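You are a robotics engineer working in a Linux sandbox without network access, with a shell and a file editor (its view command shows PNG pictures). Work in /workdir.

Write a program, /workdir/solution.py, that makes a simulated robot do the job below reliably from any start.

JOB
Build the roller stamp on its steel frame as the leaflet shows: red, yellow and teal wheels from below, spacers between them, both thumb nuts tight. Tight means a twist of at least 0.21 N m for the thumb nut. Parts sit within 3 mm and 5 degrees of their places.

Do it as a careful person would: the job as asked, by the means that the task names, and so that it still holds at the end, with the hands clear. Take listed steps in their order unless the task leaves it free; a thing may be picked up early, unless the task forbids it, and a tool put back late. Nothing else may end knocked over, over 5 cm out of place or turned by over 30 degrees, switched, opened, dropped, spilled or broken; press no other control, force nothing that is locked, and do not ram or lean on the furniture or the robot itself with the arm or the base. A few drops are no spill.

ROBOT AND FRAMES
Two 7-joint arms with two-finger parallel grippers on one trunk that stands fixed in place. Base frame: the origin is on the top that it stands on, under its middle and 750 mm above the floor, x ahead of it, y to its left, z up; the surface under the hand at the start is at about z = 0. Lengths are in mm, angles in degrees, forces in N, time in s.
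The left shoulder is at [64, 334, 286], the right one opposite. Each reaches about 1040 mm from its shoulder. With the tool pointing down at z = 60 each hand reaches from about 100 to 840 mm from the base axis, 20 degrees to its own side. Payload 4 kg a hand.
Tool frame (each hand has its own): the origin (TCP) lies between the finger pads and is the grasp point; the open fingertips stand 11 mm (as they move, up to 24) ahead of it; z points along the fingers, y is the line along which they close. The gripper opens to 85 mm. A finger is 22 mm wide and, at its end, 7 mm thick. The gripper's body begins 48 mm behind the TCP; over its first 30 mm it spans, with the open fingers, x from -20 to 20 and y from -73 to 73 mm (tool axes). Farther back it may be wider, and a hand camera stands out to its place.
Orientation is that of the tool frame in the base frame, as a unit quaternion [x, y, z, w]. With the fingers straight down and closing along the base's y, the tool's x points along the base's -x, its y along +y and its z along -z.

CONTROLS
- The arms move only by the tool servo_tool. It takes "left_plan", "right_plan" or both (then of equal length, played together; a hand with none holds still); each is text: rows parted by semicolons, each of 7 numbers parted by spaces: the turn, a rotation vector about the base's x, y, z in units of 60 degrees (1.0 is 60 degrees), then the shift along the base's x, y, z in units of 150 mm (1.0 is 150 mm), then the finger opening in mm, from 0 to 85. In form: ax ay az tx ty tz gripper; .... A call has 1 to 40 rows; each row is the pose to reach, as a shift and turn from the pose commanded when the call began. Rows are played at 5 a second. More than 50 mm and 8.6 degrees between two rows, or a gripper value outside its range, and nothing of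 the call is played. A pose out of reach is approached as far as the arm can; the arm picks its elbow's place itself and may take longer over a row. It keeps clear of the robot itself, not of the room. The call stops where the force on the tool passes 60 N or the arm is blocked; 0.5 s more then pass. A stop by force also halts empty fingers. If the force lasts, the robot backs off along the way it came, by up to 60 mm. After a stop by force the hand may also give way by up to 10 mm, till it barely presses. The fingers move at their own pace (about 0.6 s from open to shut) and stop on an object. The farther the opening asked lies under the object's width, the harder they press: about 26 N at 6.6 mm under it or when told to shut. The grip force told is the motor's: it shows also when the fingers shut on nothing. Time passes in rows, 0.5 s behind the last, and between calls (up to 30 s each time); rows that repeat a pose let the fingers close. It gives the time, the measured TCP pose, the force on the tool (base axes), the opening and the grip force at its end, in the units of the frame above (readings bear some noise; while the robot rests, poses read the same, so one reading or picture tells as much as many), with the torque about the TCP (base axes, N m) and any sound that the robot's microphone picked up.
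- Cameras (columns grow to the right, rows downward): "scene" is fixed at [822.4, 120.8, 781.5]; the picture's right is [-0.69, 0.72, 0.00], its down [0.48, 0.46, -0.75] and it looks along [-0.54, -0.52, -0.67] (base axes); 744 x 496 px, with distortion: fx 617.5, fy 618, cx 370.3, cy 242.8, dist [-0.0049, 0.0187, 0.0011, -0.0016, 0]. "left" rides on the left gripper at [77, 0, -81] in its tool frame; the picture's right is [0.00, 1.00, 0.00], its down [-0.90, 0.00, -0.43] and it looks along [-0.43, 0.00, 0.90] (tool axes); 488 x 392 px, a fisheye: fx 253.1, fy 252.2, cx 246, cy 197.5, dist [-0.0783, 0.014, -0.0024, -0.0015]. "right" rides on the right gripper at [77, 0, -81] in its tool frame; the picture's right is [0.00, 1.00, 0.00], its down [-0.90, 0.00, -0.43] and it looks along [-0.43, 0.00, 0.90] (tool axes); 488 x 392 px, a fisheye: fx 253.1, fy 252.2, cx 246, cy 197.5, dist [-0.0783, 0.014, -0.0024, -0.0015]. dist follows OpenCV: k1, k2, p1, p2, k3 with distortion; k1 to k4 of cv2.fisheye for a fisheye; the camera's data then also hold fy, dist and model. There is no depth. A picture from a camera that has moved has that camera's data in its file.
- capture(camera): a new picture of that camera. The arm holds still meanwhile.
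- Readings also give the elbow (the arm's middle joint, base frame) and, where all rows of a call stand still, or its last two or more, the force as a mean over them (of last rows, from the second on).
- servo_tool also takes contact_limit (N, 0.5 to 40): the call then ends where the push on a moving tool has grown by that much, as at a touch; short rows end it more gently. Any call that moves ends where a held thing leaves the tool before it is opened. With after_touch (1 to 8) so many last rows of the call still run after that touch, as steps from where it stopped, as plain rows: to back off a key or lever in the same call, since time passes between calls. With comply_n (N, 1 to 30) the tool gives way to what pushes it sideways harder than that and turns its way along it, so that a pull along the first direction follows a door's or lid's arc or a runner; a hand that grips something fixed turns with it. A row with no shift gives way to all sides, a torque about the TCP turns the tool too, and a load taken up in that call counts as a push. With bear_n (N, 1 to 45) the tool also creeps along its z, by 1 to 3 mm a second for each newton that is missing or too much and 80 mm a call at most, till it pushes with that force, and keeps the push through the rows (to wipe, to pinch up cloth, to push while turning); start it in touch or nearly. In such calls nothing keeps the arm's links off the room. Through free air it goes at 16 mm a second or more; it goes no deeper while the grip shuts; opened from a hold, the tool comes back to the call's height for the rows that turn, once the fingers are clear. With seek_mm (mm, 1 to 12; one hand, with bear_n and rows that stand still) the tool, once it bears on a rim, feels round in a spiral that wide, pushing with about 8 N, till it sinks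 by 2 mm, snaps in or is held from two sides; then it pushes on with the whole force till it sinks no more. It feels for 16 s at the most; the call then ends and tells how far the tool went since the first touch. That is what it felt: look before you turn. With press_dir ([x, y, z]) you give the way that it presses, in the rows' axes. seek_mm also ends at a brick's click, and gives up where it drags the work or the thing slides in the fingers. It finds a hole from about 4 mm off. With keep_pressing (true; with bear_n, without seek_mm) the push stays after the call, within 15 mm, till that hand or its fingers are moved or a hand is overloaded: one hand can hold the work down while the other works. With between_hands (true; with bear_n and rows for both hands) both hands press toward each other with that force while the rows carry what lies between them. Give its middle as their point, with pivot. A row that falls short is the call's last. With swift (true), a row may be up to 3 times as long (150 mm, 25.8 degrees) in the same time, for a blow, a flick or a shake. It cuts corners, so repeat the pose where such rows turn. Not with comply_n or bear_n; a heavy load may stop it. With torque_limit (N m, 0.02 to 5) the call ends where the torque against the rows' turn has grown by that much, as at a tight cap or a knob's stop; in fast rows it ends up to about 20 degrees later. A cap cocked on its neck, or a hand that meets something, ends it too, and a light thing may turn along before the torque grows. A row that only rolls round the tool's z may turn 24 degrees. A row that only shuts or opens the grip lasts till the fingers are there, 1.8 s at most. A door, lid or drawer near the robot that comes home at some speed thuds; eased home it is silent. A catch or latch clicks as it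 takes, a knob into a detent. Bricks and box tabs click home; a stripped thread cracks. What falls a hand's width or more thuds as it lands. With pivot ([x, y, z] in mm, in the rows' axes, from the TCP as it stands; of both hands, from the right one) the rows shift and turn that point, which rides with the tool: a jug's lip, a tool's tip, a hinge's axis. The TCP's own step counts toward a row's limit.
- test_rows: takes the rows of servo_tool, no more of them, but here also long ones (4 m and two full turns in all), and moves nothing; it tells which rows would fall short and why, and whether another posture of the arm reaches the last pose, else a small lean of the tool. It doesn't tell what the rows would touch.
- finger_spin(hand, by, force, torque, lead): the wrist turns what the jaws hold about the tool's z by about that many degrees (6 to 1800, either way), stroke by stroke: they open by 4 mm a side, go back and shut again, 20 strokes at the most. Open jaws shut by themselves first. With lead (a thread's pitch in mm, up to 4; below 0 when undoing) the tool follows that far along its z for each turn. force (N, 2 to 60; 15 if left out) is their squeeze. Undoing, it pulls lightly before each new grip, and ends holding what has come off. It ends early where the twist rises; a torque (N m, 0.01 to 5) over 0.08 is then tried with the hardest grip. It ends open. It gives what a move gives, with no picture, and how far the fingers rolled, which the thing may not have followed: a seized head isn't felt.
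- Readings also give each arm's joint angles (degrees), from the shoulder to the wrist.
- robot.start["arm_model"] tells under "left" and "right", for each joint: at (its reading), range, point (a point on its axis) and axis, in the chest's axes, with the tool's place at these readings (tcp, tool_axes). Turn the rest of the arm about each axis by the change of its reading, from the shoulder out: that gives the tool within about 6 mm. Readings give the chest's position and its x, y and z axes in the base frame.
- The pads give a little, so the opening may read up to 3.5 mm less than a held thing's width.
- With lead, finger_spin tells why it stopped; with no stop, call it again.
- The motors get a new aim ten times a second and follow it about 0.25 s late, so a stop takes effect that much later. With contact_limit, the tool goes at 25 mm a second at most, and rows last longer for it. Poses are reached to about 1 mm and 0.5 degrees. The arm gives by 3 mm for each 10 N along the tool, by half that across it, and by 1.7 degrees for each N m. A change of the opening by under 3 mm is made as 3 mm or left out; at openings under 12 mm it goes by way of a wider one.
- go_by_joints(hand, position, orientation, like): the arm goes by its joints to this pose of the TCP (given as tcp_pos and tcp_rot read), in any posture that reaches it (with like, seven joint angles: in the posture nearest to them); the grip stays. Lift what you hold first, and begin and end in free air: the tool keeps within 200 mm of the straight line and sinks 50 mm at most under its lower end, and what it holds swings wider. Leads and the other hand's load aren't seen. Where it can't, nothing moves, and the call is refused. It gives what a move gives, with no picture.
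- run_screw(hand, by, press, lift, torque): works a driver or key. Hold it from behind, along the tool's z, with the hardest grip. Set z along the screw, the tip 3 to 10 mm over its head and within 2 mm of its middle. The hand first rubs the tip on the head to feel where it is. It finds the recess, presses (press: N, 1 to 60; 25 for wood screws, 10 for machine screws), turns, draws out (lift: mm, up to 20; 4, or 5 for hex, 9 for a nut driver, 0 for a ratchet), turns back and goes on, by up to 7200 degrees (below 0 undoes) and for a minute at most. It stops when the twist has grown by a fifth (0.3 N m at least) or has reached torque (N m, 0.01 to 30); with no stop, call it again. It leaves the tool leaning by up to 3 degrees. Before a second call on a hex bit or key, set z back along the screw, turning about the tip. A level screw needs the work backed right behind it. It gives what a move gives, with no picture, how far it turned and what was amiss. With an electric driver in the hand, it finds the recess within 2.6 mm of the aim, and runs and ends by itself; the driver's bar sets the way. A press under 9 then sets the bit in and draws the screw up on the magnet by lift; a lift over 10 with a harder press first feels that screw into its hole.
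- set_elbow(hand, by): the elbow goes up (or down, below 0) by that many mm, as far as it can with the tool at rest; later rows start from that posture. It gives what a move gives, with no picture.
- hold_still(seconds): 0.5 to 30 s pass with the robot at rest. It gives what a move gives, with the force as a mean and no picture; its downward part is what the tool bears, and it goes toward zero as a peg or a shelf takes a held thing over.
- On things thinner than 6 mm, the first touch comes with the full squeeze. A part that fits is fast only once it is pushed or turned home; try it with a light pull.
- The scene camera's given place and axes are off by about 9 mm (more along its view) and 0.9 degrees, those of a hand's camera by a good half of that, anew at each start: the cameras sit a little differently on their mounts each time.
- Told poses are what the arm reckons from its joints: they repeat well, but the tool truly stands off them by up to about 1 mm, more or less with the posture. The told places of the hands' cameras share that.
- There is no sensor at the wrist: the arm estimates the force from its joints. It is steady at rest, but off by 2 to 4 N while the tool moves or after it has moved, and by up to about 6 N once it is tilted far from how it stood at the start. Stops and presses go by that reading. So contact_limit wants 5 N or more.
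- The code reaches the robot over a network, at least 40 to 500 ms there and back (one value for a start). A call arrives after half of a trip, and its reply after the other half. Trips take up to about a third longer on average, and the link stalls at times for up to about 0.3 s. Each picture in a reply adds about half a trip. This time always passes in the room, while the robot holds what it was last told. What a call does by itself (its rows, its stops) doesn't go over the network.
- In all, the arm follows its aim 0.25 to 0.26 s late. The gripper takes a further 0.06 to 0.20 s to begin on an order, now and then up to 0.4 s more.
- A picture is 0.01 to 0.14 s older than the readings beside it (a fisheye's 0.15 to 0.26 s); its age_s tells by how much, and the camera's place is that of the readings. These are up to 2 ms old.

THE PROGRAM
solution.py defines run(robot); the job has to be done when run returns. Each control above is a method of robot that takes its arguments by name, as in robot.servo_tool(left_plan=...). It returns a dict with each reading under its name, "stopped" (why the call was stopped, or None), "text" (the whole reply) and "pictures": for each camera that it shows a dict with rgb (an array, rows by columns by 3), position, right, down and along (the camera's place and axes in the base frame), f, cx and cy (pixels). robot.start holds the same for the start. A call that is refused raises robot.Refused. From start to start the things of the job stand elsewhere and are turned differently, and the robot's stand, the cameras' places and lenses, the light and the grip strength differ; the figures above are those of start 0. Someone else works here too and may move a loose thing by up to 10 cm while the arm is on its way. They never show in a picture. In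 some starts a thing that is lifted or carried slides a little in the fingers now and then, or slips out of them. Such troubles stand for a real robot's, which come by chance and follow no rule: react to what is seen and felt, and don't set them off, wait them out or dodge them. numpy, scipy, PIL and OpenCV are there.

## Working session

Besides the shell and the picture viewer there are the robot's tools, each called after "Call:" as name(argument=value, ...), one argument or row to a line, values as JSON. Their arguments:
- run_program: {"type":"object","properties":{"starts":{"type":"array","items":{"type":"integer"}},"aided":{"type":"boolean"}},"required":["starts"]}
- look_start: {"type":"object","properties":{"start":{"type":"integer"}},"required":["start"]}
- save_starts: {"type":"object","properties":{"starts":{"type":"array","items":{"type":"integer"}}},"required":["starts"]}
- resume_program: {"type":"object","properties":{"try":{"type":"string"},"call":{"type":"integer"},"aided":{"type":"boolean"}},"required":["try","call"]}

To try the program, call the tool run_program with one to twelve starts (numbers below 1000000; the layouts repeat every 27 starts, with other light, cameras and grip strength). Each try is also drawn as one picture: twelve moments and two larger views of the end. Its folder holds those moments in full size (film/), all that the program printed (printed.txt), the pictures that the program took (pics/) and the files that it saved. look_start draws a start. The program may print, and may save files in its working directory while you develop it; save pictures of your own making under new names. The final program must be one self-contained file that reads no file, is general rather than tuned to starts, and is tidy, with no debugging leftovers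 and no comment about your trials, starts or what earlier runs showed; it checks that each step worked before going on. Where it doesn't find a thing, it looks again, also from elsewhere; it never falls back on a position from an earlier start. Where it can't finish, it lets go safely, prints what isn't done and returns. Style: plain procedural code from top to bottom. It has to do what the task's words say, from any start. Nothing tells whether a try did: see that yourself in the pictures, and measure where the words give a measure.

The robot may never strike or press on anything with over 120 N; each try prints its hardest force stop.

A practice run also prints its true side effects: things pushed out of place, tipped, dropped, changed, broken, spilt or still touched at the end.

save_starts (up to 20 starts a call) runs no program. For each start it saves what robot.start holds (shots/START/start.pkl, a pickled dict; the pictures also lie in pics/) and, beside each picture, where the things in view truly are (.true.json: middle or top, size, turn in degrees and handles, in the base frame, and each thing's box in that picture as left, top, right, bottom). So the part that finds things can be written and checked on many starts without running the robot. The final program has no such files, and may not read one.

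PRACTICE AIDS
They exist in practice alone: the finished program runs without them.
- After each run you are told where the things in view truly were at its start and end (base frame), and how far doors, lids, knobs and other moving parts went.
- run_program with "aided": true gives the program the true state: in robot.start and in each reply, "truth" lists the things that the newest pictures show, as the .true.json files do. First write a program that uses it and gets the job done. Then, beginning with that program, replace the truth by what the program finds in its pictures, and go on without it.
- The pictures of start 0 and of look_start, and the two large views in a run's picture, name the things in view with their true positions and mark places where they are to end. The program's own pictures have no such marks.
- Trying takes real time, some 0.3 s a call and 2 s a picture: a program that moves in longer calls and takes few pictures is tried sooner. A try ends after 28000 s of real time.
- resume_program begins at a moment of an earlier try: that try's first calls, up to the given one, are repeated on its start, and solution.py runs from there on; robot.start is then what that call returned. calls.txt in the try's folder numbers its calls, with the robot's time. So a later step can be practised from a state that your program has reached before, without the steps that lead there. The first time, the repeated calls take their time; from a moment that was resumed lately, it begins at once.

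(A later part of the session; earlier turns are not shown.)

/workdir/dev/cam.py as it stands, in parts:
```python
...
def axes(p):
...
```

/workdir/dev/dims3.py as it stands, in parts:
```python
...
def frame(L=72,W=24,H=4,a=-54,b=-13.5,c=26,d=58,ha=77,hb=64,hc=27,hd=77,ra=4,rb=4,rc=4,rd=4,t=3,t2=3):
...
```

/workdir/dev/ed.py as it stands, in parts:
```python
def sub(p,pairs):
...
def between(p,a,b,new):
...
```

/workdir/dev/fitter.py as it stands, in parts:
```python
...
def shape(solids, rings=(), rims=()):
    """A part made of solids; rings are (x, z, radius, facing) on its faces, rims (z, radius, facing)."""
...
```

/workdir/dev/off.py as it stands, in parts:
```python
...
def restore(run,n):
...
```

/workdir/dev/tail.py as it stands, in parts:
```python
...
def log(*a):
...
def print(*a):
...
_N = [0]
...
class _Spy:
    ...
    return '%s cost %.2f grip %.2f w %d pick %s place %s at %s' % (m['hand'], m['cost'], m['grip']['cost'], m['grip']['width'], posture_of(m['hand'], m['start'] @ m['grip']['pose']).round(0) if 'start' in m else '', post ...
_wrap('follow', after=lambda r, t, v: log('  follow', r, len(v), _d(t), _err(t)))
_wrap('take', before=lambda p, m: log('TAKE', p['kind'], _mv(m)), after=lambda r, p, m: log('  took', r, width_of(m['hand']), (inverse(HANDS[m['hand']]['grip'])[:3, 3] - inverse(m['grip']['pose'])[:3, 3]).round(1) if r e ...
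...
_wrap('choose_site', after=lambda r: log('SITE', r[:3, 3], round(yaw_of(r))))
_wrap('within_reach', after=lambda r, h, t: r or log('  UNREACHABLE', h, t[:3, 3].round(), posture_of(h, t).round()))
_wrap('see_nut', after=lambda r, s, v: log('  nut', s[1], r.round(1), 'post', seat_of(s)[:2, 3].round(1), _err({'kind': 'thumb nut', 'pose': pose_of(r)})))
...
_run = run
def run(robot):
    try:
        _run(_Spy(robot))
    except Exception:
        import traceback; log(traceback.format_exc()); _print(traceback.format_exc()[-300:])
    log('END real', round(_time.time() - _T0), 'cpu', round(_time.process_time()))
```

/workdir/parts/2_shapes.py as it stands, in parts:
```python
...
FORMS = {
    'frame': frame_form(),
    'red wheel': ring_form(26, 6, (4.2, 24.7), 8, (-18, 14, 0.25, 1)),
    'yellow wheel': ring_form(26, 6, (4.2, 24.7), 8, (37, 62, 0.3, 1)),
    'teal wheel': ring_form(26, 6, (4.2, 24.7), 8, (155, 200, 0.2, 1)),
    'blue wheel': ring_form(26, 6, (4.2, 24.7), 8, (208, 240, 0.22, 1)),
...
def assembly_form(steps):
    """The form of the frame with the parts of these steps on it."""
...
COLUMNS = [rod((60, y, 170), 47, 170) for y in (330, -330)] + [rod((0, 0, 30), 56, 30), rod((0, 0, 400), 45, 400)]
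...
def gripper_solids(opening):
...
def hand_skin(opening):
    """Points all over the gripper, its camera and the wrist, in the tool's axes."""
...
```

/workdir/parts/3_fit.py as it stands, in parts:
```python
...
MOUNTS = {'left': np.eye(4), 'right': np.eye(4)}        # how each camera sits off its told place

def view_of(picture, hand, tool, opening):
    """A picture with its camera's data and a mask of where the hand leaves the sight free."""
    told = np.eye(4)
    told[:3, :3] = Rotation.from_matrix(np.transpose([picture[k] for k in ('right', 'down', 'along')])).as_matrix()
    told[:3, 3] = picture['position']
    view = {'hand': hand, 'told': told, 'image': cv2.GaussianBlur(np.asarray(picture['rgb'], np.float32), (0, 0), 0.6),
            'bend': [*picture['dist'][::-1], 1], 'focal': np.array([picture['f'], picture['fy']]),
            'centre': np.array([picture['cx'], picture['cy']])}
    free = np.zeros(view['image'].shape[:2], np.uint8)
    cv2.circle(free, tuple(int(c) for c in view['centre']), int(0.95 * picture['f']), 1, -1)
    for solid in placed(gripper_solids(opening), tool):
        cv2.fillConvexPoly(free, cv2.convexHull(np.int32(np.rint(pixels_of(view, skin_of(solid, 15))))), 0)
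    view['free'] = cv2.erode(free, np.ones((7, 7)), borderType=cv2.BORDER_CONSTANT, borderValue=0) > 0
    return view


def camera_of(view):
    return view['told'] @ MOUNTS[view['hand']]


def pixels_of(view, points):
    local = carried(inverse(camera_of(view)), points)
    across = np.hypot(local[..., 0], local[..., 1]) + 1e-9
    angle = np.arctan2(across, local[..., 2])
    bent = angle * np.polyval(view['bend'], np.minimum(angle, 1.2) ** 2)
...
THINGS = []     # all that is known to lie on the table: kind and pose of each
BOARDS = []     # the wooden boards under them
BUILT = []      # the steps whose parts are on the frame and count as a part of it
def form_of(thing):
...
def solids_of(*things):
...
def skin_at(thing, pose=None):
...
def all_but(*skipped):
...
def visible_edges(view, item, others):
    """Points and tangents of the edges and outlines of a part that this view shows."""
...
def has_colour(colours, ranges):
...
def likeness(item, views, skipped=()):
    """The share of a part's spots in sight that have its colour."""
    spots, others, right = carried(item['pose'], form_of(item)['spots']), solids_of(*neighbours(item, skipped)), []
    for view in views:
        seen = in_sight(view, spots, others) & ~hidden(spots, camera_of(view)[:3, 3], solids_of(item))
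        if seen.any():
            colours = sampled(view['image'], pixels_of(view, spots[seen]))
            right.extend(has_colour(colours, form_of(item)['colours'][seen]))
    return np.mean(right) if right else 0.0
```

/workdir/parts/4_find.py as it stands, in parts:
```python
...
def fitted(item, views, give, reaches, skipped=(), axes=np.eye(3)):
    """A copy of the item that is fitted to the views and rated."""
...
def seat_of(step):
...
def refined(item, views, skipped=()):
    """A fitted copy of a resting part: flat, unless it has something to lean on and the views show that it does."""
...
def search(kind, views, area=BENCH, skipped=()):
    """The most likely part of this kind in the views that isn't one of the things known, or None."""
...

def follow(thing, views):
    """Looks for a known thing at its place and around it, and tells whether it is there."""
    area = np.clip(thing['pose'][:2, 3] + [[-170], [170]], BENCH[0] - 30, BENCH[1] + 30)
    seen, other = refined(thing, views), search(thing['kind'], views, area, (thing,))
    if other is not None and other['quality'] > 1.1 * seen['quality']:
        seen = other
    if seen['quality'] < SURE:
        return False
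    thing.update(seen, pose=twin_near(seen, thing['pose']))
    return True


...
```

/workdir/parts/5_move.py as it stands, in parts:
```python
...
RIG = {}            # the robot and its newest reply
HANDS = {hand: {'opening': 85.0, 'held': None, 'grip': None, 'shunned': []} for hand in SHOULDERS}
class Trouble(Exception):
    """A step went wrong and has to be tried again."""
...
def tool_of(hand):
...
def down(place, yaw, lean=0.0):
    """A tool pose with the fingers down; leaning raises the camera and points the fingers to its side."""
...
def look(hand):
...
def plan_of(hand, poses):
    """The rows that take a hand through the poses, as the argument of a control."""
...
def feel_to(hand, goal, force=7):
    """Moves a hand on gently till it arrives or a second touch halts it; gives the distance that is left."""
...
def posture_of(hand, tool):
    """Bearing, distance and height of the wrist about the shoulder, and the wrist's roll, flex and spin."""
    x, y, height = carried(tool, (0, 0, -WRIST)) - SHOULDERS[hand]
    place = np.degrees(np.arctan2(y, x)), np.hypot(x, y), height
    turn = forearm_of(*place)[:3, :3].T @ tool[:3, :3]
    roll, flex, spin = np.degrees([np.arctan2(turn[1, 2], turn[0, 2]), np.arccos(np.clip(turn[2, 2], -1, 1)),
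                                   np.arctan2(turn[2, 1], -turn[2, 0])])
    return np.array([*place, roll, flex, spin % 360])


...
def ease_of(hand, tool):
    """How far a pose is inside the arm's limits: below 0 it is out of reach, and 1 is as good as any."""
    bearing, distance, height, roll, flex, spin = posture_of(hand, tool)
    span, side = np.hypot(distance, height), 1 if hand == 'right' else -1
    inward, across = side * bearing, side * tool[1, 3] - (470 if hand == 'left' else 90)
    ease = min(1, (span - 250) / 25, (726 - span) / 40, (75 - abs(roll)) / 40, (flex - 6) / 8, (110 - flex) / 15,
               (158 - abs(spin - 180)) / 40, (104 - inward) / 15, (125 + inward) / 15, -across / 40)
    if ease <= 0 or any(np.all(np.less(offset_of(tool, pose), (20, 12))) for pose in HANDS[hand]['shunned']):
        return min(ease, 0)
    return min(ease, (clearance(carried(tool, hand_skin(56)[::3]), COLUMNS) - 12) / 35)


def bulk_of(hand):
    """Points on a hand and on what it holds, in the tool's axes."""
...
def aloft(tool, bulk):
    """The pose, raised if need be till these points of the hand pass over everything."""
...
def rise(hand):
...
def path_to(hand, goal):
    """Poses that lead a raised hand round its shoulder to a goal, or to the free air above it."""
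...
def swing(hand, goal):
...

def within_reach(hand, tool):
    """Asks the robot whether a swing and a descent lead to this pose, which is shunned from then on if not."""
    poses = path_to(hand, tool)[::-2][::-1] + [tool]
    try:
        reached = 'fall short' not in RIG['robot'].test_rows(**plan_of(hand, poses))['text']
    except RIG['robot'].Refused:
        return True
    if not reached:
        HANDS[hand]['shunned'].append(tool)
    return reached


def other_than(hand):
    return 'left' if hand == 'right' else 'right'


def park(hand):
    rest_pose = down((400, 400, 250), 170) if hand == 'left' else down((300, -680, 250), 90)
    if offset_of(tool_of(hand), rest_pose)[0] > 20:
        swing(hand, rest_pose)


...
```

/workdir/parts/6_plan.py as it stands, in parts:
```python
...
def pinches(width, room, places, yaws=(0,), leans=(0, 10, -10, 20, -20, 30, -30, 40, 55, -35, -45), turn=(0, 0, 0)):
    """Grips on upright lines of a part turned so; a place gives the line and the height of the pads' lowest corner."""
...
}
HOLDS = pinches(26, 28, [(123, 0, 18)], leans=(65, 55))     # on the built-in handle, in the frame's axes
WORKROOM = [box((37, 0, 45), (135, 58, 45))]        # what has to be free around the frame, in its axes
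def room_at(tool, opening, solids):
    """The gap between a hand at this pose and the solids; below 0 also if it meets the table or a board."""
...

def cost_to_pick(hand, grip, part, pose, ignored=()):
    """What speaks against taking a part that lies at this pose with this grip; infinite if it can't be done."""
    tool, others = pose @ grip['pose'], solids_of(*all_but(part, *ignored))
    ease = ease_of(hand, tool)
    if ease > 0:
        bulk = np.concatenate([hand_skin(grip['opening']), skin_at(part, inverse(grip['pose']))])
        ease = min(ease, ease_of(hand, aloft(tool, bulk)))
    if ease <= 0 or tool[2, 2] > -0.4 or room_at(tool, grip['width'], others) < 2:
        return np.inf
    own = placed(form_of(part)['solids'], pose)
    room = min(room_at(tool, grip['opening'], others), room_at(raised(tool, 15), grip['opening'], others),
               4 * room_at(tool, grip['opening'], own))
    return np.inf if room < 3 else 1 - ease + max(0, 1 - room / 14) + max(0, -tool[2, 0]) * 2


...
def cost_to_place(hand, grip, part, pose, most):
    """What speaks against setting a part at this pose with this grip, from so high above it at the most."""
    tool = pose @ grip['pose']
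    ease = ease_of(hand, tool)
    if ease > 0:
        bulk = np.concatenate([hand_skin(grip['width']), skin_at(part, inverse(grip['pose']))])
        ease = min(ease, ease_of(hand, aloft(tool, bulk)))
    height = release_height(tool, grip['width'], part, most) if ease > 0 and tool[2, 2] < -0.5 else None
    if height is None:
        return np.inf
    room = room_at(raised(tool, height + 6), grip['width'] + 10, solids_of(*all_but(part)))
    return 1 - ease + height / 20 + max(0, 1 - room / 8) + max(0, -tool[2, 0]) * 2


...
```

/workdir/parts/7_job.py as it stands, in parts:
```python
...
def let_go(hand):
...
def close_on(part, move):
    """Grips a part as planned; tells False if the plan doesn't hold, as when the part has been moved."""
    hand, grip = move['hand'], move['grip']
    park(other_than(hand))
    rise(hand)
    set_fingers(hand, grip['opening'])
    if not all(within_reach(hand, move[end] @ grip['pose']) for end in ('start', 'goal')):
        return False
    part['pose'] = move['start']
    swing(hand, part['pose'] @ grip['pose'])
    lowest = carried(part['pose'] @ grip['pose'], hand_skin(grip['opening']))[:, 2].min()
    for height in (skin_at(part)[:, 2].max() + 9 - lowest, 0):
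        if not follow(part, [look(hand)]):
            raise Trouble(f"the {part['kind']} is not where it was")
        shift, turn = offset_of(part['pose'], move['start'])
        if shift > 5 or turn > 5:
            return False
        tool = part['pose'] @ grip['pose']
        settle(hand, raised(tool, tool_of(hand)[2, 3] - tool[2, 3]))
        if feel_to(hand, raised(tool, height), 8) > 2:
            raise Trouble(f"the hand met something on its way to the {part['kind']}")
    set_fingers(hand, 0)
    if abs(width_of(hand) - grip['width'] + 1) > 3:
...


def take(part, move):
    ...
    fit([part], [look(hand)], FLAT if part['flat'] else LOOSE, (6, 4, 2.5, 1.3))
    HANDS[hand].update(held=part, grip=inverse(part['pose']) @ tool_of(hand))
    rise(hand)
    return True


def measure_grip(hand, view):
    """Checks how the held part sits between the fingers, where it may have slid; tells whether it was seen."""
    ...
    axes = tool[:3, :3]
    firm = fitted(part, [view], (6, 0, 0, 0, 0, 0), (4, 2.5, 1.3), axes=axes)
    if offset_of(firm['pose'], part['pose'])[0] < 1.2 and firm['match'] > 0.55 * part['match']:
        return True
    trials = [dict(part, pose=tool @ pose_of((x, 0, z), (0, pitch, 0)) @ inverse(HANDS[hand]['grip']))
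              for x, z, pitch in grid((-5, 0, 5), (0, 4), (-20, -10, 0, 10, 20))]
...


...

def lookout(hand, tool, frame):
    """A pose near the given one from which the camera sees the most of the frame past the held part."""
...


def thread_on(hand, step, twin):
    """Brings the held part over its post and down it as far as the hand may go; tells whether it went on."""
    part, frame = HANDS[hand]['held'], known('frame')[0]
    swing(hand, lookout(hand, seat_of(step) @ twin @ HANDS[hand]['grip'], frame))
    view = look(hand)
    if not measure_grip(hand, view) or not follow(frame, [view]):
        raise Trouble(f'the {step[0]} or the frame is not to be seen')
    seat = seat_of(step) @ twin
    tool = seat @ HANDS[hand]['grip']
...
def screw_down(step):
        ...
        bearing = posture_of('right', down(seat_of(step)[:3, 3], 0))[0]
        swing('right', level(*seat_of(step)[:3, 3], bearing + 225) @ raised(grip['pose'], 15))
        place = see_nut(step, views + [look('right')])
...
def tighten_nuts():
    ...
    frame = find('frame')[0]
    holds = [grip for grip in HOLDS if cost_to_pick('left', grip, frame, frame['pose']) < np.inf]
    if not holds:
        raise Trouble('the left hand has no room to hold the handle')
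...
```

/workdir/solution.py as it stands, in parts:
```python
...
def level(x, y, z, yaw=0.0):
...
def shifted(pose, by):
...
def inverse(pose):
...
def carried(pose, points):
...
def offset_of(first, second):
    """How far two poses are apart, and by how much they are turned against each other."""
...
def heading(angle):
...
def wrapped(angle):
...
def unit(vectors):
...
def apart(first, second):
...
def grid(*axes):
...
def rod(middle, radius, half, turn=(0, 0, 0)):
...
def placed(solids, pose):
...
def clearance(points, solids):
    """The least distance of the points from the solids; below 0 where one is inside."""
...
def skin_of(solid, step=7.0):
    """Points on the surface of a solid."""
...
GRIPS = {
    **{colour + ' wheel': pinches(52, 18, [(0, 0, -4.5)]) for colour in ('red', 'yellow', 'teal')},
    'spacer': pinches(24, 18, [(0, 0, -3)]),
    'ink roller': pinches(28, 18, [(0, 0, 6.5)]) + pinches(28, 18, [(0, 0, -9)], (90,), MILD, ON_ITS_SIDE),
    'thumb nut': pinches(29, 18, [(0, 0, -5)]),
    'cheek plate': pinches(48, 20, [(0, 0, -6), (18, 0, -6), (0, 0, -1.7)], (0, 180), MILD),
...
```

View /workdir/dev/m1.png

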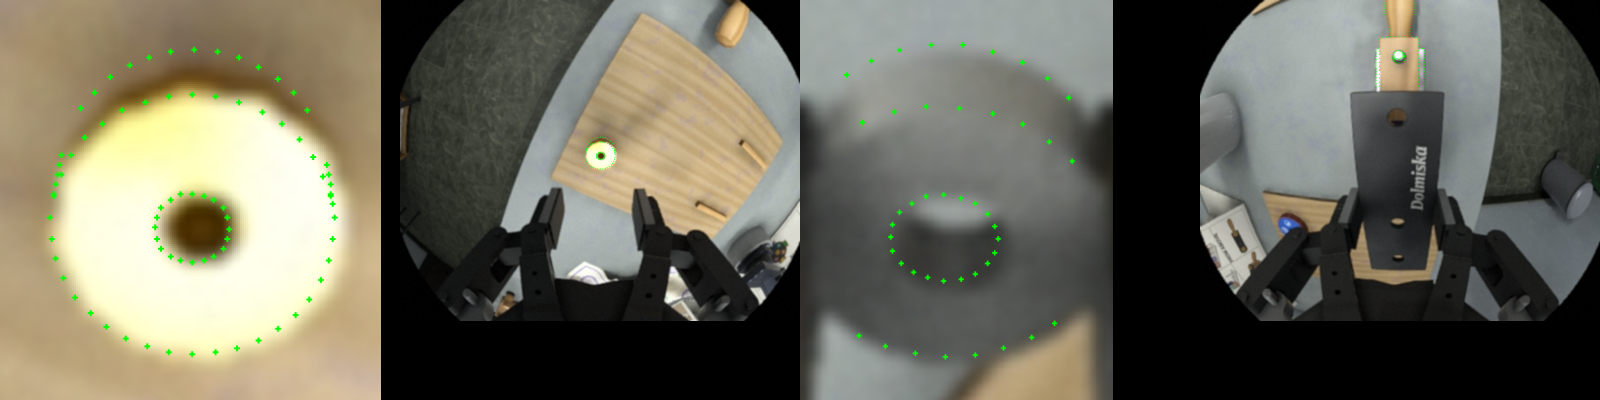

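```bash
cd /workdir && for r in runs/01[2-9]*; do n=$(grep -c "left" $r/printed.txt); echo $r $n; done; f=$(grep -l "finger_spin" runs/*/calls.txt | tail -3); echo $f; for g in $f; do d=$(dirname $g); grep -n "65" $d/solution.py | tail -3 | cut -c1-220; grep -i "left" $d/printed.txt | tail -6 | cut -c1-260; done
```

```text
runs/012_start9 0
runs/013_start9 0
runs/014_start9 0
runs/015_start9 0
runs/016_start9 0
runs/017_start0 0
runs/017_start8 0
runs/018_start11 0
runs/018_start12 0
runs/018_start13 0
runs/018_start14 0
runs/018_start15 0
runs/018_start16 0
runs/018_start2 0
runs/018_start21 0
runs/018_start25 0
runs/018_start5 0
runs/019_start9 0
runs/014_start9/calls.txt runs/015_start9/calls.txt runs/016_start9/calls.txt
16:    go(h,down((327.5,-398,65+3+tip(29)),90),contact_limit=8)
17:    go(h,down((327.5,-398,65+3+tip(29)),210),contact_limit=8)
12:    go(h,down((327.5,-398,65+3+tip(29)),180),contact_limit=8)
```

```bash
cd /workdir && grep -l "'left'" runs/0[01]*/solution.py | tr '\n' ' '; for d in runs/011_start9 runs/012_start9 runs/013_start9; do echo $d; grep -n "left" $d/solution.py | tail -8 | cut -c1-200;  grep -i " q \[" $d/printed.txt | head -8 | cut -c1-200; done
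```

```text
runs/004_start9/solution.py runs/005_start9/solution.py runs/006_start9/solution.py runs/008_start9/solution.py runs/009_start9/solution.py runs/010_start9/solution.py runs/011_start9/solution.py runs/012_start9/solution.py runs/013_start9/solution.py runs/014_start9/solution.py runs/015_start9/solution.py runs/017_start0/solution.py runs/017_start8/solution.py runs/018_start11/solution.py runs/018_start12/solution.py runs/018_start13/solution.py runs/018_start14/solution.py runs/018_start15/solution.py runs/018_start16/solution.py runs/018_start2/solution.py runs/018_start21/solution.py runs/018_start25/solution.py runs/018_start5/solution.py runs/019_start9/solution.py runs/011_start9
4:    print({k:v for k,v in r.items() if not k.startswith(('left','right','chest','text','truth'))})
runs/012_start9
4:    print({k:v for k,v in r.items() if not k.startswith(('left','right','chest','text','truth'))})
runs/013_start9
18:    h='left'
```

```bash
cd /workdir && cat runs/013_start9/solution.py | sed -n 14,40p | cut -c1-200; head -12 runs/013_start9/printed.txt | cut -c1-220;  grep -n "def down" -A4 dev/base.py | cut -c1-200
```

```text
    arc(h,down((A[0]+.5,A[1]+.5,z0+30),90),rest=2); print(truth(shot(h),'thumb nut'))
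    go(h,down((A[0]+.5,A[1]+.5,z0+4),90),rest=2); print(truth(shot(h),'thumb nut'))
    r=go(h,down((A[0]+.5,A[1]+.5,z0-12),90),contact_limit=5,step=1.5); print(truth(shot(h),'thumb nut'))
    spin(h,by=360,lead=1.25)
    h='left'
    G=carried(F,[130,0,32.5])
    T=down(G,90,65)@pose_of((0,0,-13))
    arc(h,shifted(T,(0,30,100)),g=55); shot(h)
    go(h,T@pose_of((0,0,-45)),contact_limit=8); shot(h)
    go(h,T,contact_limit=8); shot(h)
    by(h,(0,0,0),g=0); shot(h); shot('scene')
    h='right'
    for k in range(4):
        r=spin(h,by=1800,lead=1.25,torque=0.35)
        if r['stopped']: break
10:def down(p,yaw=0,lean=0):
11-    return level(*p,yaw)@pose_of(turn=(0,180+lean,0))
12-def show(h,tag=''):
13-    r=LAST['r']
14-    print(tag,h,'t',r['time_s'],'pos',r[h+'_tcp_pos'],'err',(told(h)[:3,3]-AIM[h][:3,3]).round(2),turn_between(AIM[h],told(h)).round(2),'F',r[h+'_force'],'M',r[h+'_moment'],'w',r[h+'_width'],r[h+'_
```

```bash
cd /workdir && python3 - <<'EOF'
exec(open('/workdir/dev/ed.py').read())
sub('parts/2_shapes.py',[("BENCH = ","RIGHT_ELBOW_ROOM = [rod((60, -335, 430), 56, 90)]       # where the left hand would meet the right upper arm\nBENCH = ")])
sub('parts/3_fit.py',[('''    """The share of a part's spots in sight that have its colour."""''','''    """The share of a part's spots in sight that have its colour; those lost in glare count in part."""'''),
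("right.extend(has_colour(colours, form_of(item)['colours'][seen]))","right.extend(np.maximum(has_colour(colours, form_of(item)['colours'][seen]), 0.6 * (colours.max(1) > 246)))")])
sub('parts/5_move.py',[("""    return np.array([*place, roll, flex, spin % 360])""","""    if abs(roll) > 90:
        roll, flex, spin = wrapped(roll + 180), -flex, spin + 180
    return np.array([*place, roll, flex, spin % 360])"""),
("""    return min(ease, (clearance(carried(tool, hand_skin(56)[::3]), COLUMNS) - 12) / 35)
""","""    obstacles = COLUMNS + RIGHT_ELBOW_ROOM * (hand == 'left')
    return min(ease, (clearance(carried(tool, hand_skin(56)[::3]), obstacles) - 12) / 35)


def strain_of(ease):
    return 1 - ease + 2 * (1 - ease) ** 4
"""),
("down((300, -680, 250), 90)","down((250, -730, 260), 100)")])
between('parts/5_move.py','def within_reach(','def other_than(','''def within_reach(hand, tool, bulk):
    """Asks the robot whether it can get to this pose and raise the bulk from there; if not, the pose is shunned."""
    poses = path_to(hand, tool)[::-2][::-1] + [tool, aloft(tool, bulk)]
    try:
        reached = 'fall short' not in RIG['robot'].test_rows(**plan_of(hand, poses))['text']
    except RIG['robot'].Refused:
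        return True
    if not reached:
        HANDS[hand]['shunned'].append(tool)
    return reached


''')
sub('parts/6_plan.py',[("""HOLDS = pinches(26, 28, [(123, 0, 18)], leans=(65, 55)) ""","""HOLDS = pinches(26, 28, [(123, 0, 18)], leans=(65, 58)) """),
("def cost_to_pick(",'''def loaded(grip, part):
    """Points on a hand and on a part in this grip, in the tool's axes."""
    return np.concatenate([hand_skin(grip['width']), skin_at(part, inverse(grip['pose']))])


def cost_to_pick('''),
("""        bulk = np.concatenate([hand_skin(grip['opening']), skin_at(part, inverse(grip['pose']))])
        ease = min(ease, ease_of(hand, aloft(tool, bulk)))""","""        ease = min(ease, ease_of(hand, aloft(tool, loaded(grip, part))))"""),
("""        bulk = np.concatenate([hand_skin(grip['width']), skin_at(part, inverse(grip['pose']))])
        ease = min(ease, ease_of(hand, aloft(tool, bulk)))""","""        ease = min(ease, ease_of(hand, aloft(tool, loaded(grip, part))))"""),
("else 1 - ease + max(0, 1 - room / 14)","else strain_of(ease) + max(0, 1 - room / 14)"),("return 1 - ease + height / 20","return strain_of(ease) + height / 20")])
sub('parts/7_job.py',[("within_reach(hand, move[end] @ grip['pose']) for","within_reach(hand, move[end] @ grip['pose'], loaded(grip, part)) for"),
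("""    firm = fitted(part, [view], (6, 0, 0, 0, 0, 0), (4, 2.5, 1.3), axes=axes)
    if offset_of(firm['pose'], part['pose'])[0] < 1.2 and firm['match'] > 0.55 * part['match']:
        return True
""","""    firm = fitted(part, [view], (6, 1, 0, 0, 0, 0), (4, 2.5, 1.3), axes=axes)
    if offset_of(firm['pose'], part['pose'])[0] < 1.4 and firm['match'] > 0.6 * part['match']:
        HANDS[hand]['grip'] = inverse((firm['pose'] + part['pose']) / 2) @ tool
        return True
"""),
("""    swing(hand, lookout(hand, seat_of(step) @ twin @ HANDS[hand]['grip'], frame))
    view = look(hand)
    if not measure_grip(hand, view) or not follow(frame, [view]):
        raise Trouble(f'the {step[0]} or the frame is not to be seen')
""","""    views, seen = [], False
    for pose in lookouts(hand, seat_of(step) @ twin @ HANDS[hand]['grip'], frame):
        swing(hand, pose)
        view = look(hand)
        seen |= measure_grip(hand, view)
        views.append(masked(view, solids_of(part)))
    if not seen or not follow(frame, views, (part,)):
        raise Trouble(f'the {step[0]} or the frame is not to be seen')
"""),
("""    holds = [grip for grip in HOLDS if cost_to_pick('left', grip, frame, frame['pose']) < np.inf]
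""","""    others = solids_of(*all_but(frame))
    holds = [grip for grip in HOLDS if room_at(frame['pose'] @ grip['pose'], grip['opening'], others) > 3]
""")])
between('parts/7_job.py','def lookout(','def thread_on(','''def lookouts(hand, tool, frame):
    """Two poses near the given one, well apart, from which the camera sees the most of the frame past the load."""
    bulk, here, options = bulk_of(hand), tool_of(hand), []
    for angle, distance in grid(np.arange(0, 360, 30), (35, 55)):
        pose = aloft(shifted(tool, distance * heading(angle)), bulk)
        if ease_of(hand, pose) > 0:
            view = dict(RIG['view'], told=pose @ inverse(here) @ RIG['view']['told'])
            load = placed(form_of(HANDS[hand]['held'])['solids'], pose @ inverse(HANDS[hand]['grip']))
            points = visible_edges(view, frame, load)[0]
            steep = unit(camera_of(view)[:3, 3] - points)[:, 2]
            options.append((np.sum(steep ** 2 * (1 + points[:, 2] / 20)), len(options), pose))
    poses = [pose for _, _, pose in sorted(options, reverse=True)] or [tool]
    return [pose for pose in poses if apart(pose, poses[0]) > 55][:1] + poses[:1]


''')
between('parts/3_fit.py','def view_of(','def camera_of(','''def view_of(picture, hand, tool, opening):
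    """A picture with its camera's data and a mask of where the hand leaves the sight free."""
    told = np.eye(4)
    told[:3, :3] = Rotation.from_matrix(np.transpose([picture[k] for k in ('right', 'down', 'along')])).as_matrix()
    told[:3, 3] = picture['position']
    view = {'hand': hand, 'told': told, 'image': cv2.GaussianBlur(np.asarray(picture['rgb'], np.float32), (0, 0), 0.6),
            'bend': [*picture['dist'][::-1], 1], 'focal': np.array([picture['f'], picture['fy']]),
            'centre': np.array([picture['cx'], picture['cy']])}
    rows, columns = np.indices(view['image'].shape[:2])
    view['free'] = np.hypot(columns - picture['cx'], rows - picture['cy']) < 0.94 * picture['f']
    view['free'][:3] = view['free'][-3:] = view['free'][:, :3] = view['free'][:, -3:] = False
    return masked(view, placed(gripper_solids(opening), tool))


def masked(view, solids):
    """The view without what these solids cover."""
    cover = np.zeros(view['free'].shape, np.uint8)
    for solid in solids:
        for points in np.array_split(skin_of(solid, 8), 1 + int(solid['half'][0] > 50)):
            cv2.fillConvexPoly(cover, cv2.convexHull(np.int32(np.rint(pixels_of(view, points)))), 1)
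    return dict(view, free=view['free'] & (cv2.dilate(cover, np.ones((7, 7))) == 0))


''')
sub('parts/3_fit.py',[("""        for points in np.array_split(skin_of(solid, 8), 1 + int(solid['half'][0] > 50)):
            cv2.fillConvexPoly(cover, cv2.convexHull(np.int32(np.rint(pixels_of(view, points)))), 1)
""","""        cv2.fillConvexPoly(cover, cv2.convexHull(np.int32(np.rint(pixels_of(view, skin_of(solid, 10))))), 1)
""")])
sub('parts/4_find.py',[("def follow(thing, views):","def follow(thing, views, skipped=()):"),("refined(thing, views), search(thing['kind'], views, area, (thing,))","refined(thing, views, skipped), search(thing['kind'], views, area, (thing, *skipped))")])
sub('parts/7_job.py',[("""    HANDS[hand].update(held=part, grip=inverse(part['pose']) @ tool_of(hand))
    rise(hand)
    return True
""","""    tool = tool_of(hand)
    HANDS[hand].update(held=part, grip=inverse(part['pose']) @ tool)
    try:
        rise(hand)
    except Trouble:
        HANDS[hand]['shunned'].append(tool)
        if HANDS[hand]['held'] is not None:
            feel_to(hand, tool)
            let_go(hand)
        raise
    return True
""")])
sub('dev/tail.py',[("lambda r, t, v: log('  follow'","lambda r, t, v, *a: log('  follow'"),("lambda r, h, t: r or","lambda r, h, t, b: r or"),("(6, 0, 0, 0, 0, 0)","(6, 1, 0, 0, 0, 0)"),
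("""    try:
        _run(_Spy(robot))
""","""    try:
        if '_RESUME' in globals():
            import base64, zlib
            s = _pickle.loads(zlib.decompress(base64.b64decode(_RESUME)))
            THINGS[:] = s['THINGS']; BOARDS[:] = s['BOARDS']; BUILT[:] = s['BUILT']; MOUNTS.update(s['MOUNTS']); HANDS.update(s['HANDS']); FORMS['frame'] = assembly_form(BUILT); _N[0] = _CALL
            if s['site'] is not None: RIG['site'] = s['site']
            w = work_at; skip = [(2 + len(BUILT)) if s['site'] is not None else 1]
            def later(*a):
                skip[0] -= 1
                if skip[0] < 0: w(*a)
            globals()['work_at'] = later
        _run(_Spy(robot))
""")])
open('dev/res','w').write('''#!/usr/bin/env python3
import sys,base64,zlib,os
os.system('/workdir/dev/mk')
open('/workdir/solution.py','a').write('\\n_CALL = %d\\n_RESUME = %r\\n'%(int(sys.argv[2]),base64.b64encode(zlib.compress(open('/workdir/runs/%s/state_%03d.pkl'%(sys.argv[1],int(sys.argv[2])),'rb').read())).decode()))
''')
EOF
chmod +x dev/res; grep "WORK tight" runs/022_start1/log.txt runs/022_start10/log.txt; python3 dev/t4.py q 4 9 2 13 | tail -12
```

```text
runs/022_start1/log.txt: 333   546 ==== WORK tighten_nuts ()
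runs/022_start10/log.txt: 387   554 ==== WORK tighten_nuts ()
    frame [ 160. -346.    0.] left cost 2.47 grip 1.60 w 8 pick [-68. 518.  64. -47.  34. 272.] place [-55. 609.  64. -37.  49. 268.] at [ 325. -371.    0.   90.] 0.5
4 None [ 325. -371.] 90 fraL2.5 0.8
    frame [ 179. -354.    0.] left cost 3.23 grip 1.40 w 8 pick [-74. 589.  95. -17.  50.  69.] place [-59. 676.  95. -16.  74.  96.] at [ 335. -350.    0.   90.] 0.5
9 None [ 335. -350.] 90 fraL3.2 0.9
2 None [ 325. -343.] 90 fraL0.8 0.9
13 None [ 325. -343.] 90 fraL1.7 0.8
```

```bash
cd /workdir && dev/res 022_start1 333; sed -n 332,335p runs/022_start1/calls.txt
```

```text
332 545.6 s servo_tool
333 546.0 s capture
334 548.9 s servo_tool
335 552.2 s servo_tool
```

Call:
resume_program(
  try="022_start1",
  call=333,
  aided=true,
)

```text
start 1: the program ran to its end; ended at 1115 s after 129 calls; force stops 0; side effects: none; picture: runs/023_start1/film.png
truly, at the start (base frame, mm): roller frame middle [207.0, -381.0, 39.0], turned 96.0 degrees; red pattern wheel middle [222.0, -547.0, 14.0], turned -8.0 degrees; yellow pattern wheel middle [108.0, -639.0, 14.0], turned 47.0 degrees; teal pattern wheel middle [194.0, -659.0, 14.0], turned -3.0 degrees; spacer middle [260.0, -704.0, 13.0], turned -42.0 degrees; spacer middle [290.0, -635.0, 13.0], turned -103.0 degrees; ink roller middle [305.0, -569.0, 35.0], turned -103.0 degrees; roller handle middle [187.0, -134.0, 35.0], turned -97.0 degrees; cheek plate middle [121.0, -86.0, 20.0], turned 87.0 degrees; thumb nut middle [289.0, -119.0, 15.0], turned -105.0 degrees; thumb nut middle [290.0, -54.0, 15.0], turned -93.0 degrees; leaflet middle [-87.0, -656.0, 133.0], turned 85.0 degrees; blue pattern wheel middle [130.0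, -542.0, 14.0], turned -3.0 degrees; wheel board middle [205.0, -610.0, 4.0], turned 77.0 degrees; handle board middle [201.0, -90.0, 9.0], turned 87.0 degrees
truly, at the end (base frame, mm): roller frame middle [318.0, -341.0, 39.0], turned 85.0 degrees; red pattern wheel middle [312.0, -394.0, 11.0], turned 60.0 degrees; yellow pattern wheel middle [313.0, -395.0, 32.0], turned 12.0 degrees; teal pattern wheel middle [313.0, -395.0, 53.0], turned 53.0 degrees; ink roller middle [316.0, -354.0, 32.0], turned 17.0 degrees; roller handle middle [325.0, -261.0, 32.0], turned 86.0 degrees; cheek plate middle [318.0, -342.0, 62.0], turned 85.0 degrees; thumb nut middle [323.0, -283.0, 73.0], turned 159.0 degrees; thumb nut middle [313.0, -395.0, 72.0], turned -111.0 degrees; wheel board middle [205.0, -610.0, 4.0], turned 77.0 degrees; blue pattern wheel middle [130.0, -542.0, 14.0], turned -3.0 degrees; leaflet middle [-87.0, -656.0, 133.0], turned 85.0 degrees; napkin middle [159.0, 188.0, 20.0], its own corners [[187.0, 268.0, 0.0], [286.0, 162.0, 0.0], [122.0, 57.0, 0.0], [19.0, 144.0, 0.0]], 36% lying open
The roller stamp is built and both thumb nuts are tight.
```

```bash
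cd /workdir; grep -v "follow True" runs/023_start1/log.txt | sed 's/  */ /g' | cut -c1-290; grep "follow" runs/023_start1/log.txt | sed 's/  */ /g' | cut -c1-120 | sed -n '1,4p;$p'
```

```text
 333 546 ==== WORK tighten_nuts ()
 347 575 nut 58.0 [ 325.8 -284.9 79.7] post [ 325.5 -284.8] ERR [-0.2 -0.9 -0.3] dyaw 0.0 tilt 0/0
 355 585 . finger_spin right {'by': 1800, 'lead': 1.25, 'torque': 0.4} [326.5, -282.1, 95.1] F [-2.4, -1.2, -1.6] w 43.5 Q [66, 60, 100, 136, -61, 76, -175] fingers rolled: 1020.0 | strokes: 6
 362 669 nut 58.0 [ 324.1 -284. 76.3] post [ 324.3 -284.3] ERR [ 0.1 -0. -0.7] dyaw 0.0 tilt 0/0
 368 677 . finger_spin right {'by': 1800, 'lead': 1.25, 'torque': 0.4} [324.1, -283.0, 91.2] F [-1.5, -0.1, -0.5] w 44.1 Q [66, 58, 99, 138, -62, 72, -175] fingers rolled: 1020.0 | strokes: 6
 375 760 nut 58.0 [ 324.5 -283.9 72.4] post [ 324.7 -284.2] ERR [-0.5 -0.9 -0.6] dyaw 0.0 tilt 0/0
 380 767 . finger_spin right {'by': 1800, 'lead': 1.25, 'torque': 0.4} [324.9, -282.8, 90.3] F [-2.5, -2.0, -0.7] w 44.8 Q [62, 35, 75, 138, -52, 45, -78] the twist at the wrist rose to the torque asked for fingers rolled: 165.0 | strokes: 4
 384 798 nut 58.0 [ 324.4 -283. 72.5] post [ 324.5 -283. ] ERR [0.4 1. 0.5] dyaw 0.0 tilt 0/0
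 388 807 nut -54.0 [ 315.4 -395.2 80.2] post [ 315.5 -395.2] ERR [-0.6 -0.2 0.2] dyaw 0.0 tilt 0/0
 394 815 . finger_spin right {'by': 1800, 'lead': 1.25, 'torque': 0.4} [315.5, -393.4, 96.3] F [-2.5, -1.5, -1.0] w 42.0 Q [43, 58, 101, 139, -61, 73, -175] fingers rolled: 1020.0 | strokes: 6
 401 896 nut -54.0 [ 315.1 -394.9 76.6] post [ 315.4 -395. ] ERR [0.1 0.1 0.6] dyaw 0.0 tilt 0/0
 409 907 . finger_spin right {'by': 1800, 'lead': 1.25, 'torque': 0.4} [315.6, -394.4, 90.7] F [-1.8, -1.2, -2.0] w 44.1 Q [42, 56, 98, 139, -62, 70, -175] fingers rolled: 1020.0 | strokes: 6
 416 989 nut -54.0 [ 314.9 -395.1 73.2] post [ 315.1 -395.3] ERR [-0.1 -0.1 0.2] dyaw 0.0 tilt 0/0
 424 1000 . finger_spin right {'by': 1800, 'lead': 1.25, 'torque': 0.4} [315.1, -394.6, 92.2] F [-2.9, -2.0, -3.0] w 44.8 Q [41, 40, 82, 138, -54, 50, -98] the twist at the wrist rose to the torque asked for fingers rolled: 191.0 | strokes: 4
 428 1031 nut -54.0 [ 314.1 -394.6 73.1] post [ 314. -394.6] ERR [0.1 0.4 1.1] dyaw 0.0 tilt 0/0
 432 1043 nut 58.0 [ 323.3 -284. 72.2] post [ 323.5 -284.1] ERR [-0.7 -1. 0.2] dyaw 0.0 tilt 0/0
 440 1053 . finger_spin right {'by': 1800, 'lead': 1.25, 'torque': 0.4} [322.9, -284.5, 91.4] F [-1.2, -0.2, -0.5] w 42.8 Q [26, 19, 20, 137, -14, 27, 54] the twist at the wrist rose to the torque asked for fingers rolled: 2.0 | strokes: 2
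 444 1068 nut 58.0 [ 323.2 -284.5 71.9] post [ 323.3 -284.6] ERR [-0.8 -0.5 -0.1] dyaw 0.0 tilt 0/0
 447 1072 nut -54.0 [ 314.7 -395.3 73.2] post [ 314.7 -395.3] ERR [-0.3 -0.3 1.2] dyaw 0.0 tilt 0/0
 453 1080 . finger_spin right {'by': 1800, 'lead': 1.25, 'torque': 0.4} [314.1, -393.4, 93.2] F [-2.3, -0.7, -0.4] w 44.8 Q [1, 18, 18, 137, -12, 26, 73] the twist at the wrist rose to the torque asked for fingers rolled: 45.0 | strokes: 2
 457 1099 nut -54.0 [ 312.5 -394.8 72.8] post [ 312.7 -394.8] ERR [-0.5 0.2 0.8] dyaw 0.0 tilt 0/0
 462 1115 slow work_at 13
 462 1115 PRINT The roller stamp is built and both thumb nuts are tight.
 462 1115 END real 1366 cpu 14
 340 559 follow True 1 frame [ 321.8 -342. -0. ] yaw 86.8 tilt 0.0 q 0.74 m 0.62 n 479 ERR [-1.2 0. -0. ] dyaw -0.2 tilt
 342 561 follow True 1 frame [ 321.9 -341.7 -0. ] yaw 86.7 tilt 0.0 q 0.72 m 0.60 n 481 ERR [-1.1 0.3 -0. ] dyaw -0.3 ti
 347 575 follow True 1 frame [ 322.5 -342.7 -0. ] yaw 87.1 tilt 0.0 q 0.68 m 0.57 n 309 ERR [-0.5 -0.7 -0. ] dyaw 0.1 ti
 362 669 follow True 2 frame [ 320.6 -342.2 -0. ] yaw 86.4 tilt 0.0 q 0.57 m 0.47 n 607 ERR [ 0.6 -1.2 -0. ] dyaw 0.4 ti
 457 1099 follow True 2 frame [ 317.3 -341. -0. ] yaw 85.1 tilt 0.0 q 0.58 m 0.48 n 1114 ERR [-0.7 -0. -0. ] dyaw 0.1 ti
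```

View /workdir/runs/023_start1/film.png

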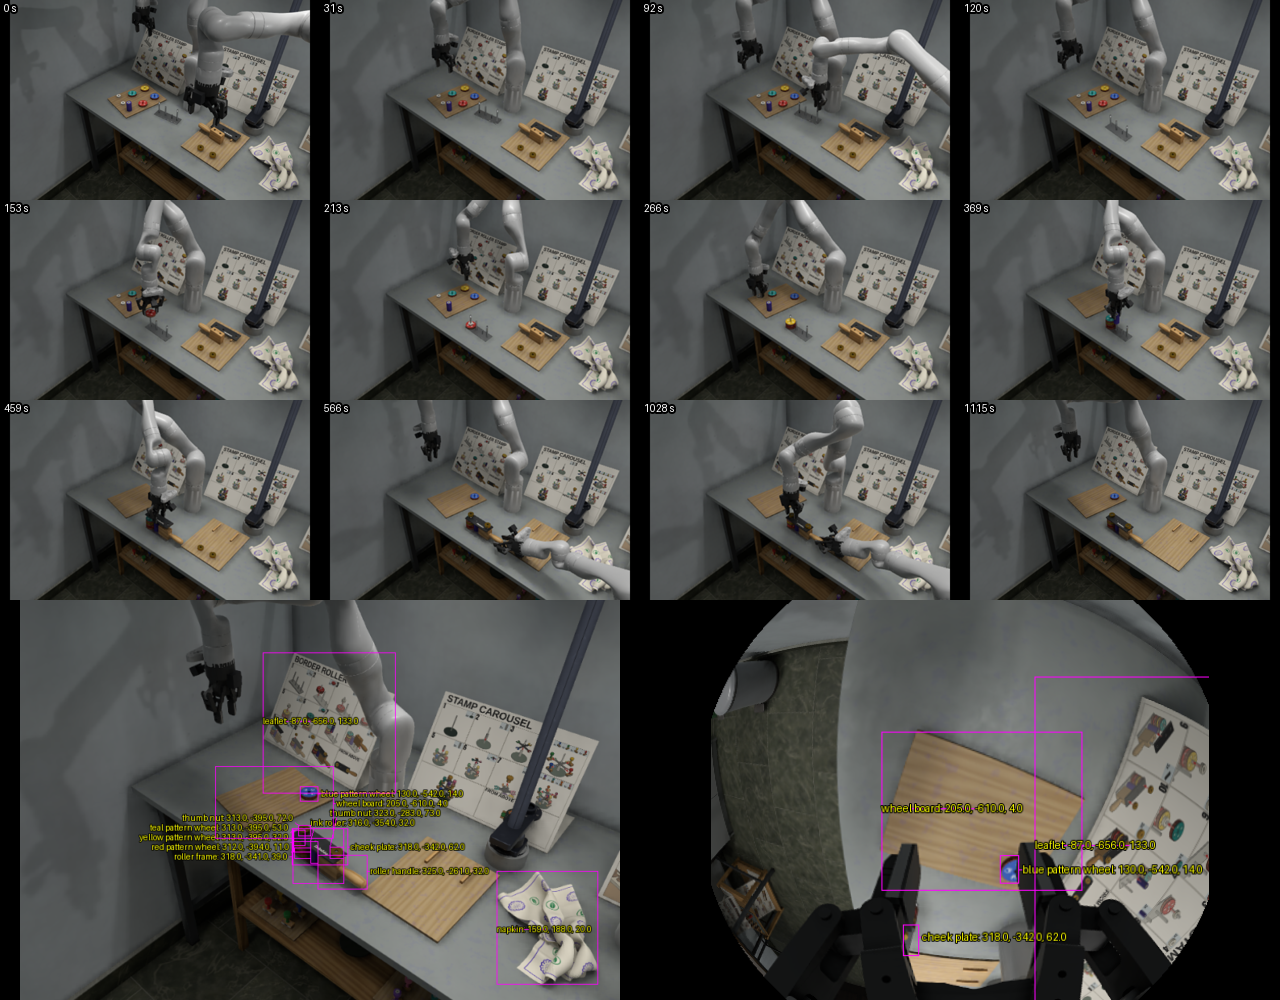

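```bash
cd /workdir && cat > dev/t7.py <<'EOF'
exec(open('/workdir/dev/off.py').read())
run='runs/023_start1'
for p in sorted(glob.glob(run+'/state_*.pkl')):
    n=int(p[-7:-4]); restore(run,n); r=RIG['reply']
    if n<400 or n>430: print(n,posture_of('right',tool_of('right')).round(),np.round(r['right_joint angles']),np.round(r['right_elbow']), np.round(r['left_joint angles']) if n<350 else '')
EOF
python3 dev/t7.py; grep -h "spin" runs/013_start9/printed.txt | head -5 | cut -c1-250
```

```text
333 [-15. 267. 142.   1.  32. 137.] [-64.  28. -64. 133.  38.  41.  -1.] [ 135. -504.  662.] [ 38.  13.  61. 109. -13.  65.  38.]
340 [-65. 443. 283.  -0.  70. 195.] [-91.  25. -38.  89.  16.  72. -30.] [  51. -507.  668.] [  1.  76. -65. 118.   3. -21.  76.]
342 [-65. 443. 283.  -0.  70. 195.] [-91.  25. -38.  89.  16.  72. -30.] [  51. -507.  668.] [  1.  77. -65. 118.   4. -21.  76.]
347 [ 10. 270. 141.  -0.  32. 135.] [-41.  31. -69. 132.  44.  45.  -4.] [ 215. -478.  648.] [  2.  88. -60. 115.  11. -23.  78.]
357 [ 10. 274. 118.   1.  27.  74.] [  66.   60.  100.  136.  -61.   76. -175.] [224.   0. 489.] 
362 [  9. 270. 140.   1.  32. 134.] [ 36.  15.  33. 135. -16.  34.  64.] [ 156. -267.  691.] 
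370 [ 10. 266. 114.   0.  25.  75.] [  66.   58.   99.  138.  -62.   72. -175.] [217.  -6. 504.] 
375 [ 10. 269. 140.  -0.  32. 135.] [ 36.  15.  32. 135. -14.  33.  62.] [ 156. -268.  691.] 
382 [ 10. 269. 114.  -0.  25. 319.] [ 62.  35.  75. 138. -52.  45. -78.] [ 184. -114.  625.] 
384 [ 10. 268. 141.  -0.  32. 319.] [ 68.  32.  82. 136. -45.  49. -84.] [ 156. -120.  638.] 
388 [-14. 265. 141.   0.  32. 135.] [ 15.  15.  35. 136. -16.  33.  63.] [ 170. -308.  691.] 
396 [-14. 261. 120.  -1.  26.  77.] [  43.   58.  101.  139.  -61.   73. -175.] [332. -93. 502.] 
432 [ 10. 268. 140.  -0.  32. 136.] [ 28.  14.  22. 135. -10.  32.  56.] [ 157. -284.  693.] 
442 [ 10. 269. 115.   0.  26. 142.] [ 26.  19.  20. 137. -14.  27.  54.] [ 187. -275.  683.] 
444 [ 10. 269. 141.   0.  32. 143.] [ 29.  14.  23. 135. -10.  33.  50.] [ 156. -284.  693.] 
447 [-14. 264. 141.  -0.  32. 135.] [ 10.  14.  29. 136. -13.  32.  60.] [ 166. -319.  693.] 
455 [-14. 264. 116.  -0.  26. 121.] [  1.  18.  18. 137. -12.  26.  73.] [ 192. -334.  685.] 
457 [-14. 264. 141.  -0.  32. 121.] [  3.  14.  20. 135.  -9.  32.  70.] [ 163. -331.  694.] 
```

```bash
cd /workdir && ls -l --time-style=+%T runs/023_start1/state_*.pkl | awk '{print $6,$7}' | sed 's/runs.*state_//; s/.pkl//' | tr '\n' ' '; echo; ls -l --time-style=+%T runs/022_start*/state_000.pkl runs/022_start*/film.png | awk '{print $6,$7}'; grep -B1 -A1 spin runs/023_start1/calls.txt | head -12; nproc
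```

```text
03:57:28 333 03:57:33 340 03:57:35 342 03:57:57 347 04:01:46 357 04:02:27 362 04:06:07 370 04:06:40 375 04:07:49 382 04:07:53 384 04:08:08 388 04:10:09 396 04:10:29 401 04:12:48 411 04:13:14 416 04:14:27 426 04:14:31 428 04:14:52 432 04:15:27 442 04:15:30 444 04:15:39 447 04:16:17 455 04:16:19 457 
00:00:00 runs/022_start1/film.png
02:23:33 runs/022_start1/state_000.pkl
00:00:00 runs/022_start10/film.png
02:23:33 runs/022_start10/state_000.pkl
00:00:00 runs/022_start4/film.png
02:23:33 runs/022_start4/state_000.pkl
00:00:00 runs/022_start5/film.png
02:23:33 runs/022_start5/state_000.pkl
354 584.7 s servo_tool
355 653.0 s finger_spin
356 654.6 s servo_tool
--
367 677.0 s servo_tool
368 743.9 s finger_spin
369 745.4 s servo_tool
--
379 766.6 s servo_tool
380 794.5 s finger_spin
381 796.0 s servo_tool
--
2
```

```bash
cd /workdir && sed -i 's/bearing + 225/bearing + 135/g' parts/7_job.py && python3 - <<'EOF'
exec(open('/workdir/dev/off.py').read())
for a in (135,225,315,300): print(a,posture_of('right',level(325,-290,80,10+a)@GRIPS['thumb nut'][0]['pose']).round())
EOF
cat > dev/mk <<'EOF'
#!/bin/bash
cd /workdir; cat parts/*.py > solution.py
[ "$1" = final ] || cat dev/tail.py >> solution.py
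[ "$1" = fast ] && echo "tighten_nuts = lambda: True" >> solution.py
python3 -m pyflakes solution.py 2>/dev/null | grep -v redefinition; python3 -c "import ast;ast.parse(open('/workdir/solution.py').read())"; cat parts/*.py | awk 'length>120{print "long line", NR, length}'
EOF
```

```text
135 [  9. 268. 122.   0.  27. 224.]
225 [  9. 268. 122.  -0.  27. 134.]
315 [  9. 268. 122.  -0.  27.  44.]
300 [  9. 268. 122.  -0.  27.  59.]
```

```bash
cd /workdir && sed -i 's/bearing + 135/bearing + 312/g' parts/7_job.py && dev/mk fast
```

```text
(no output)
```

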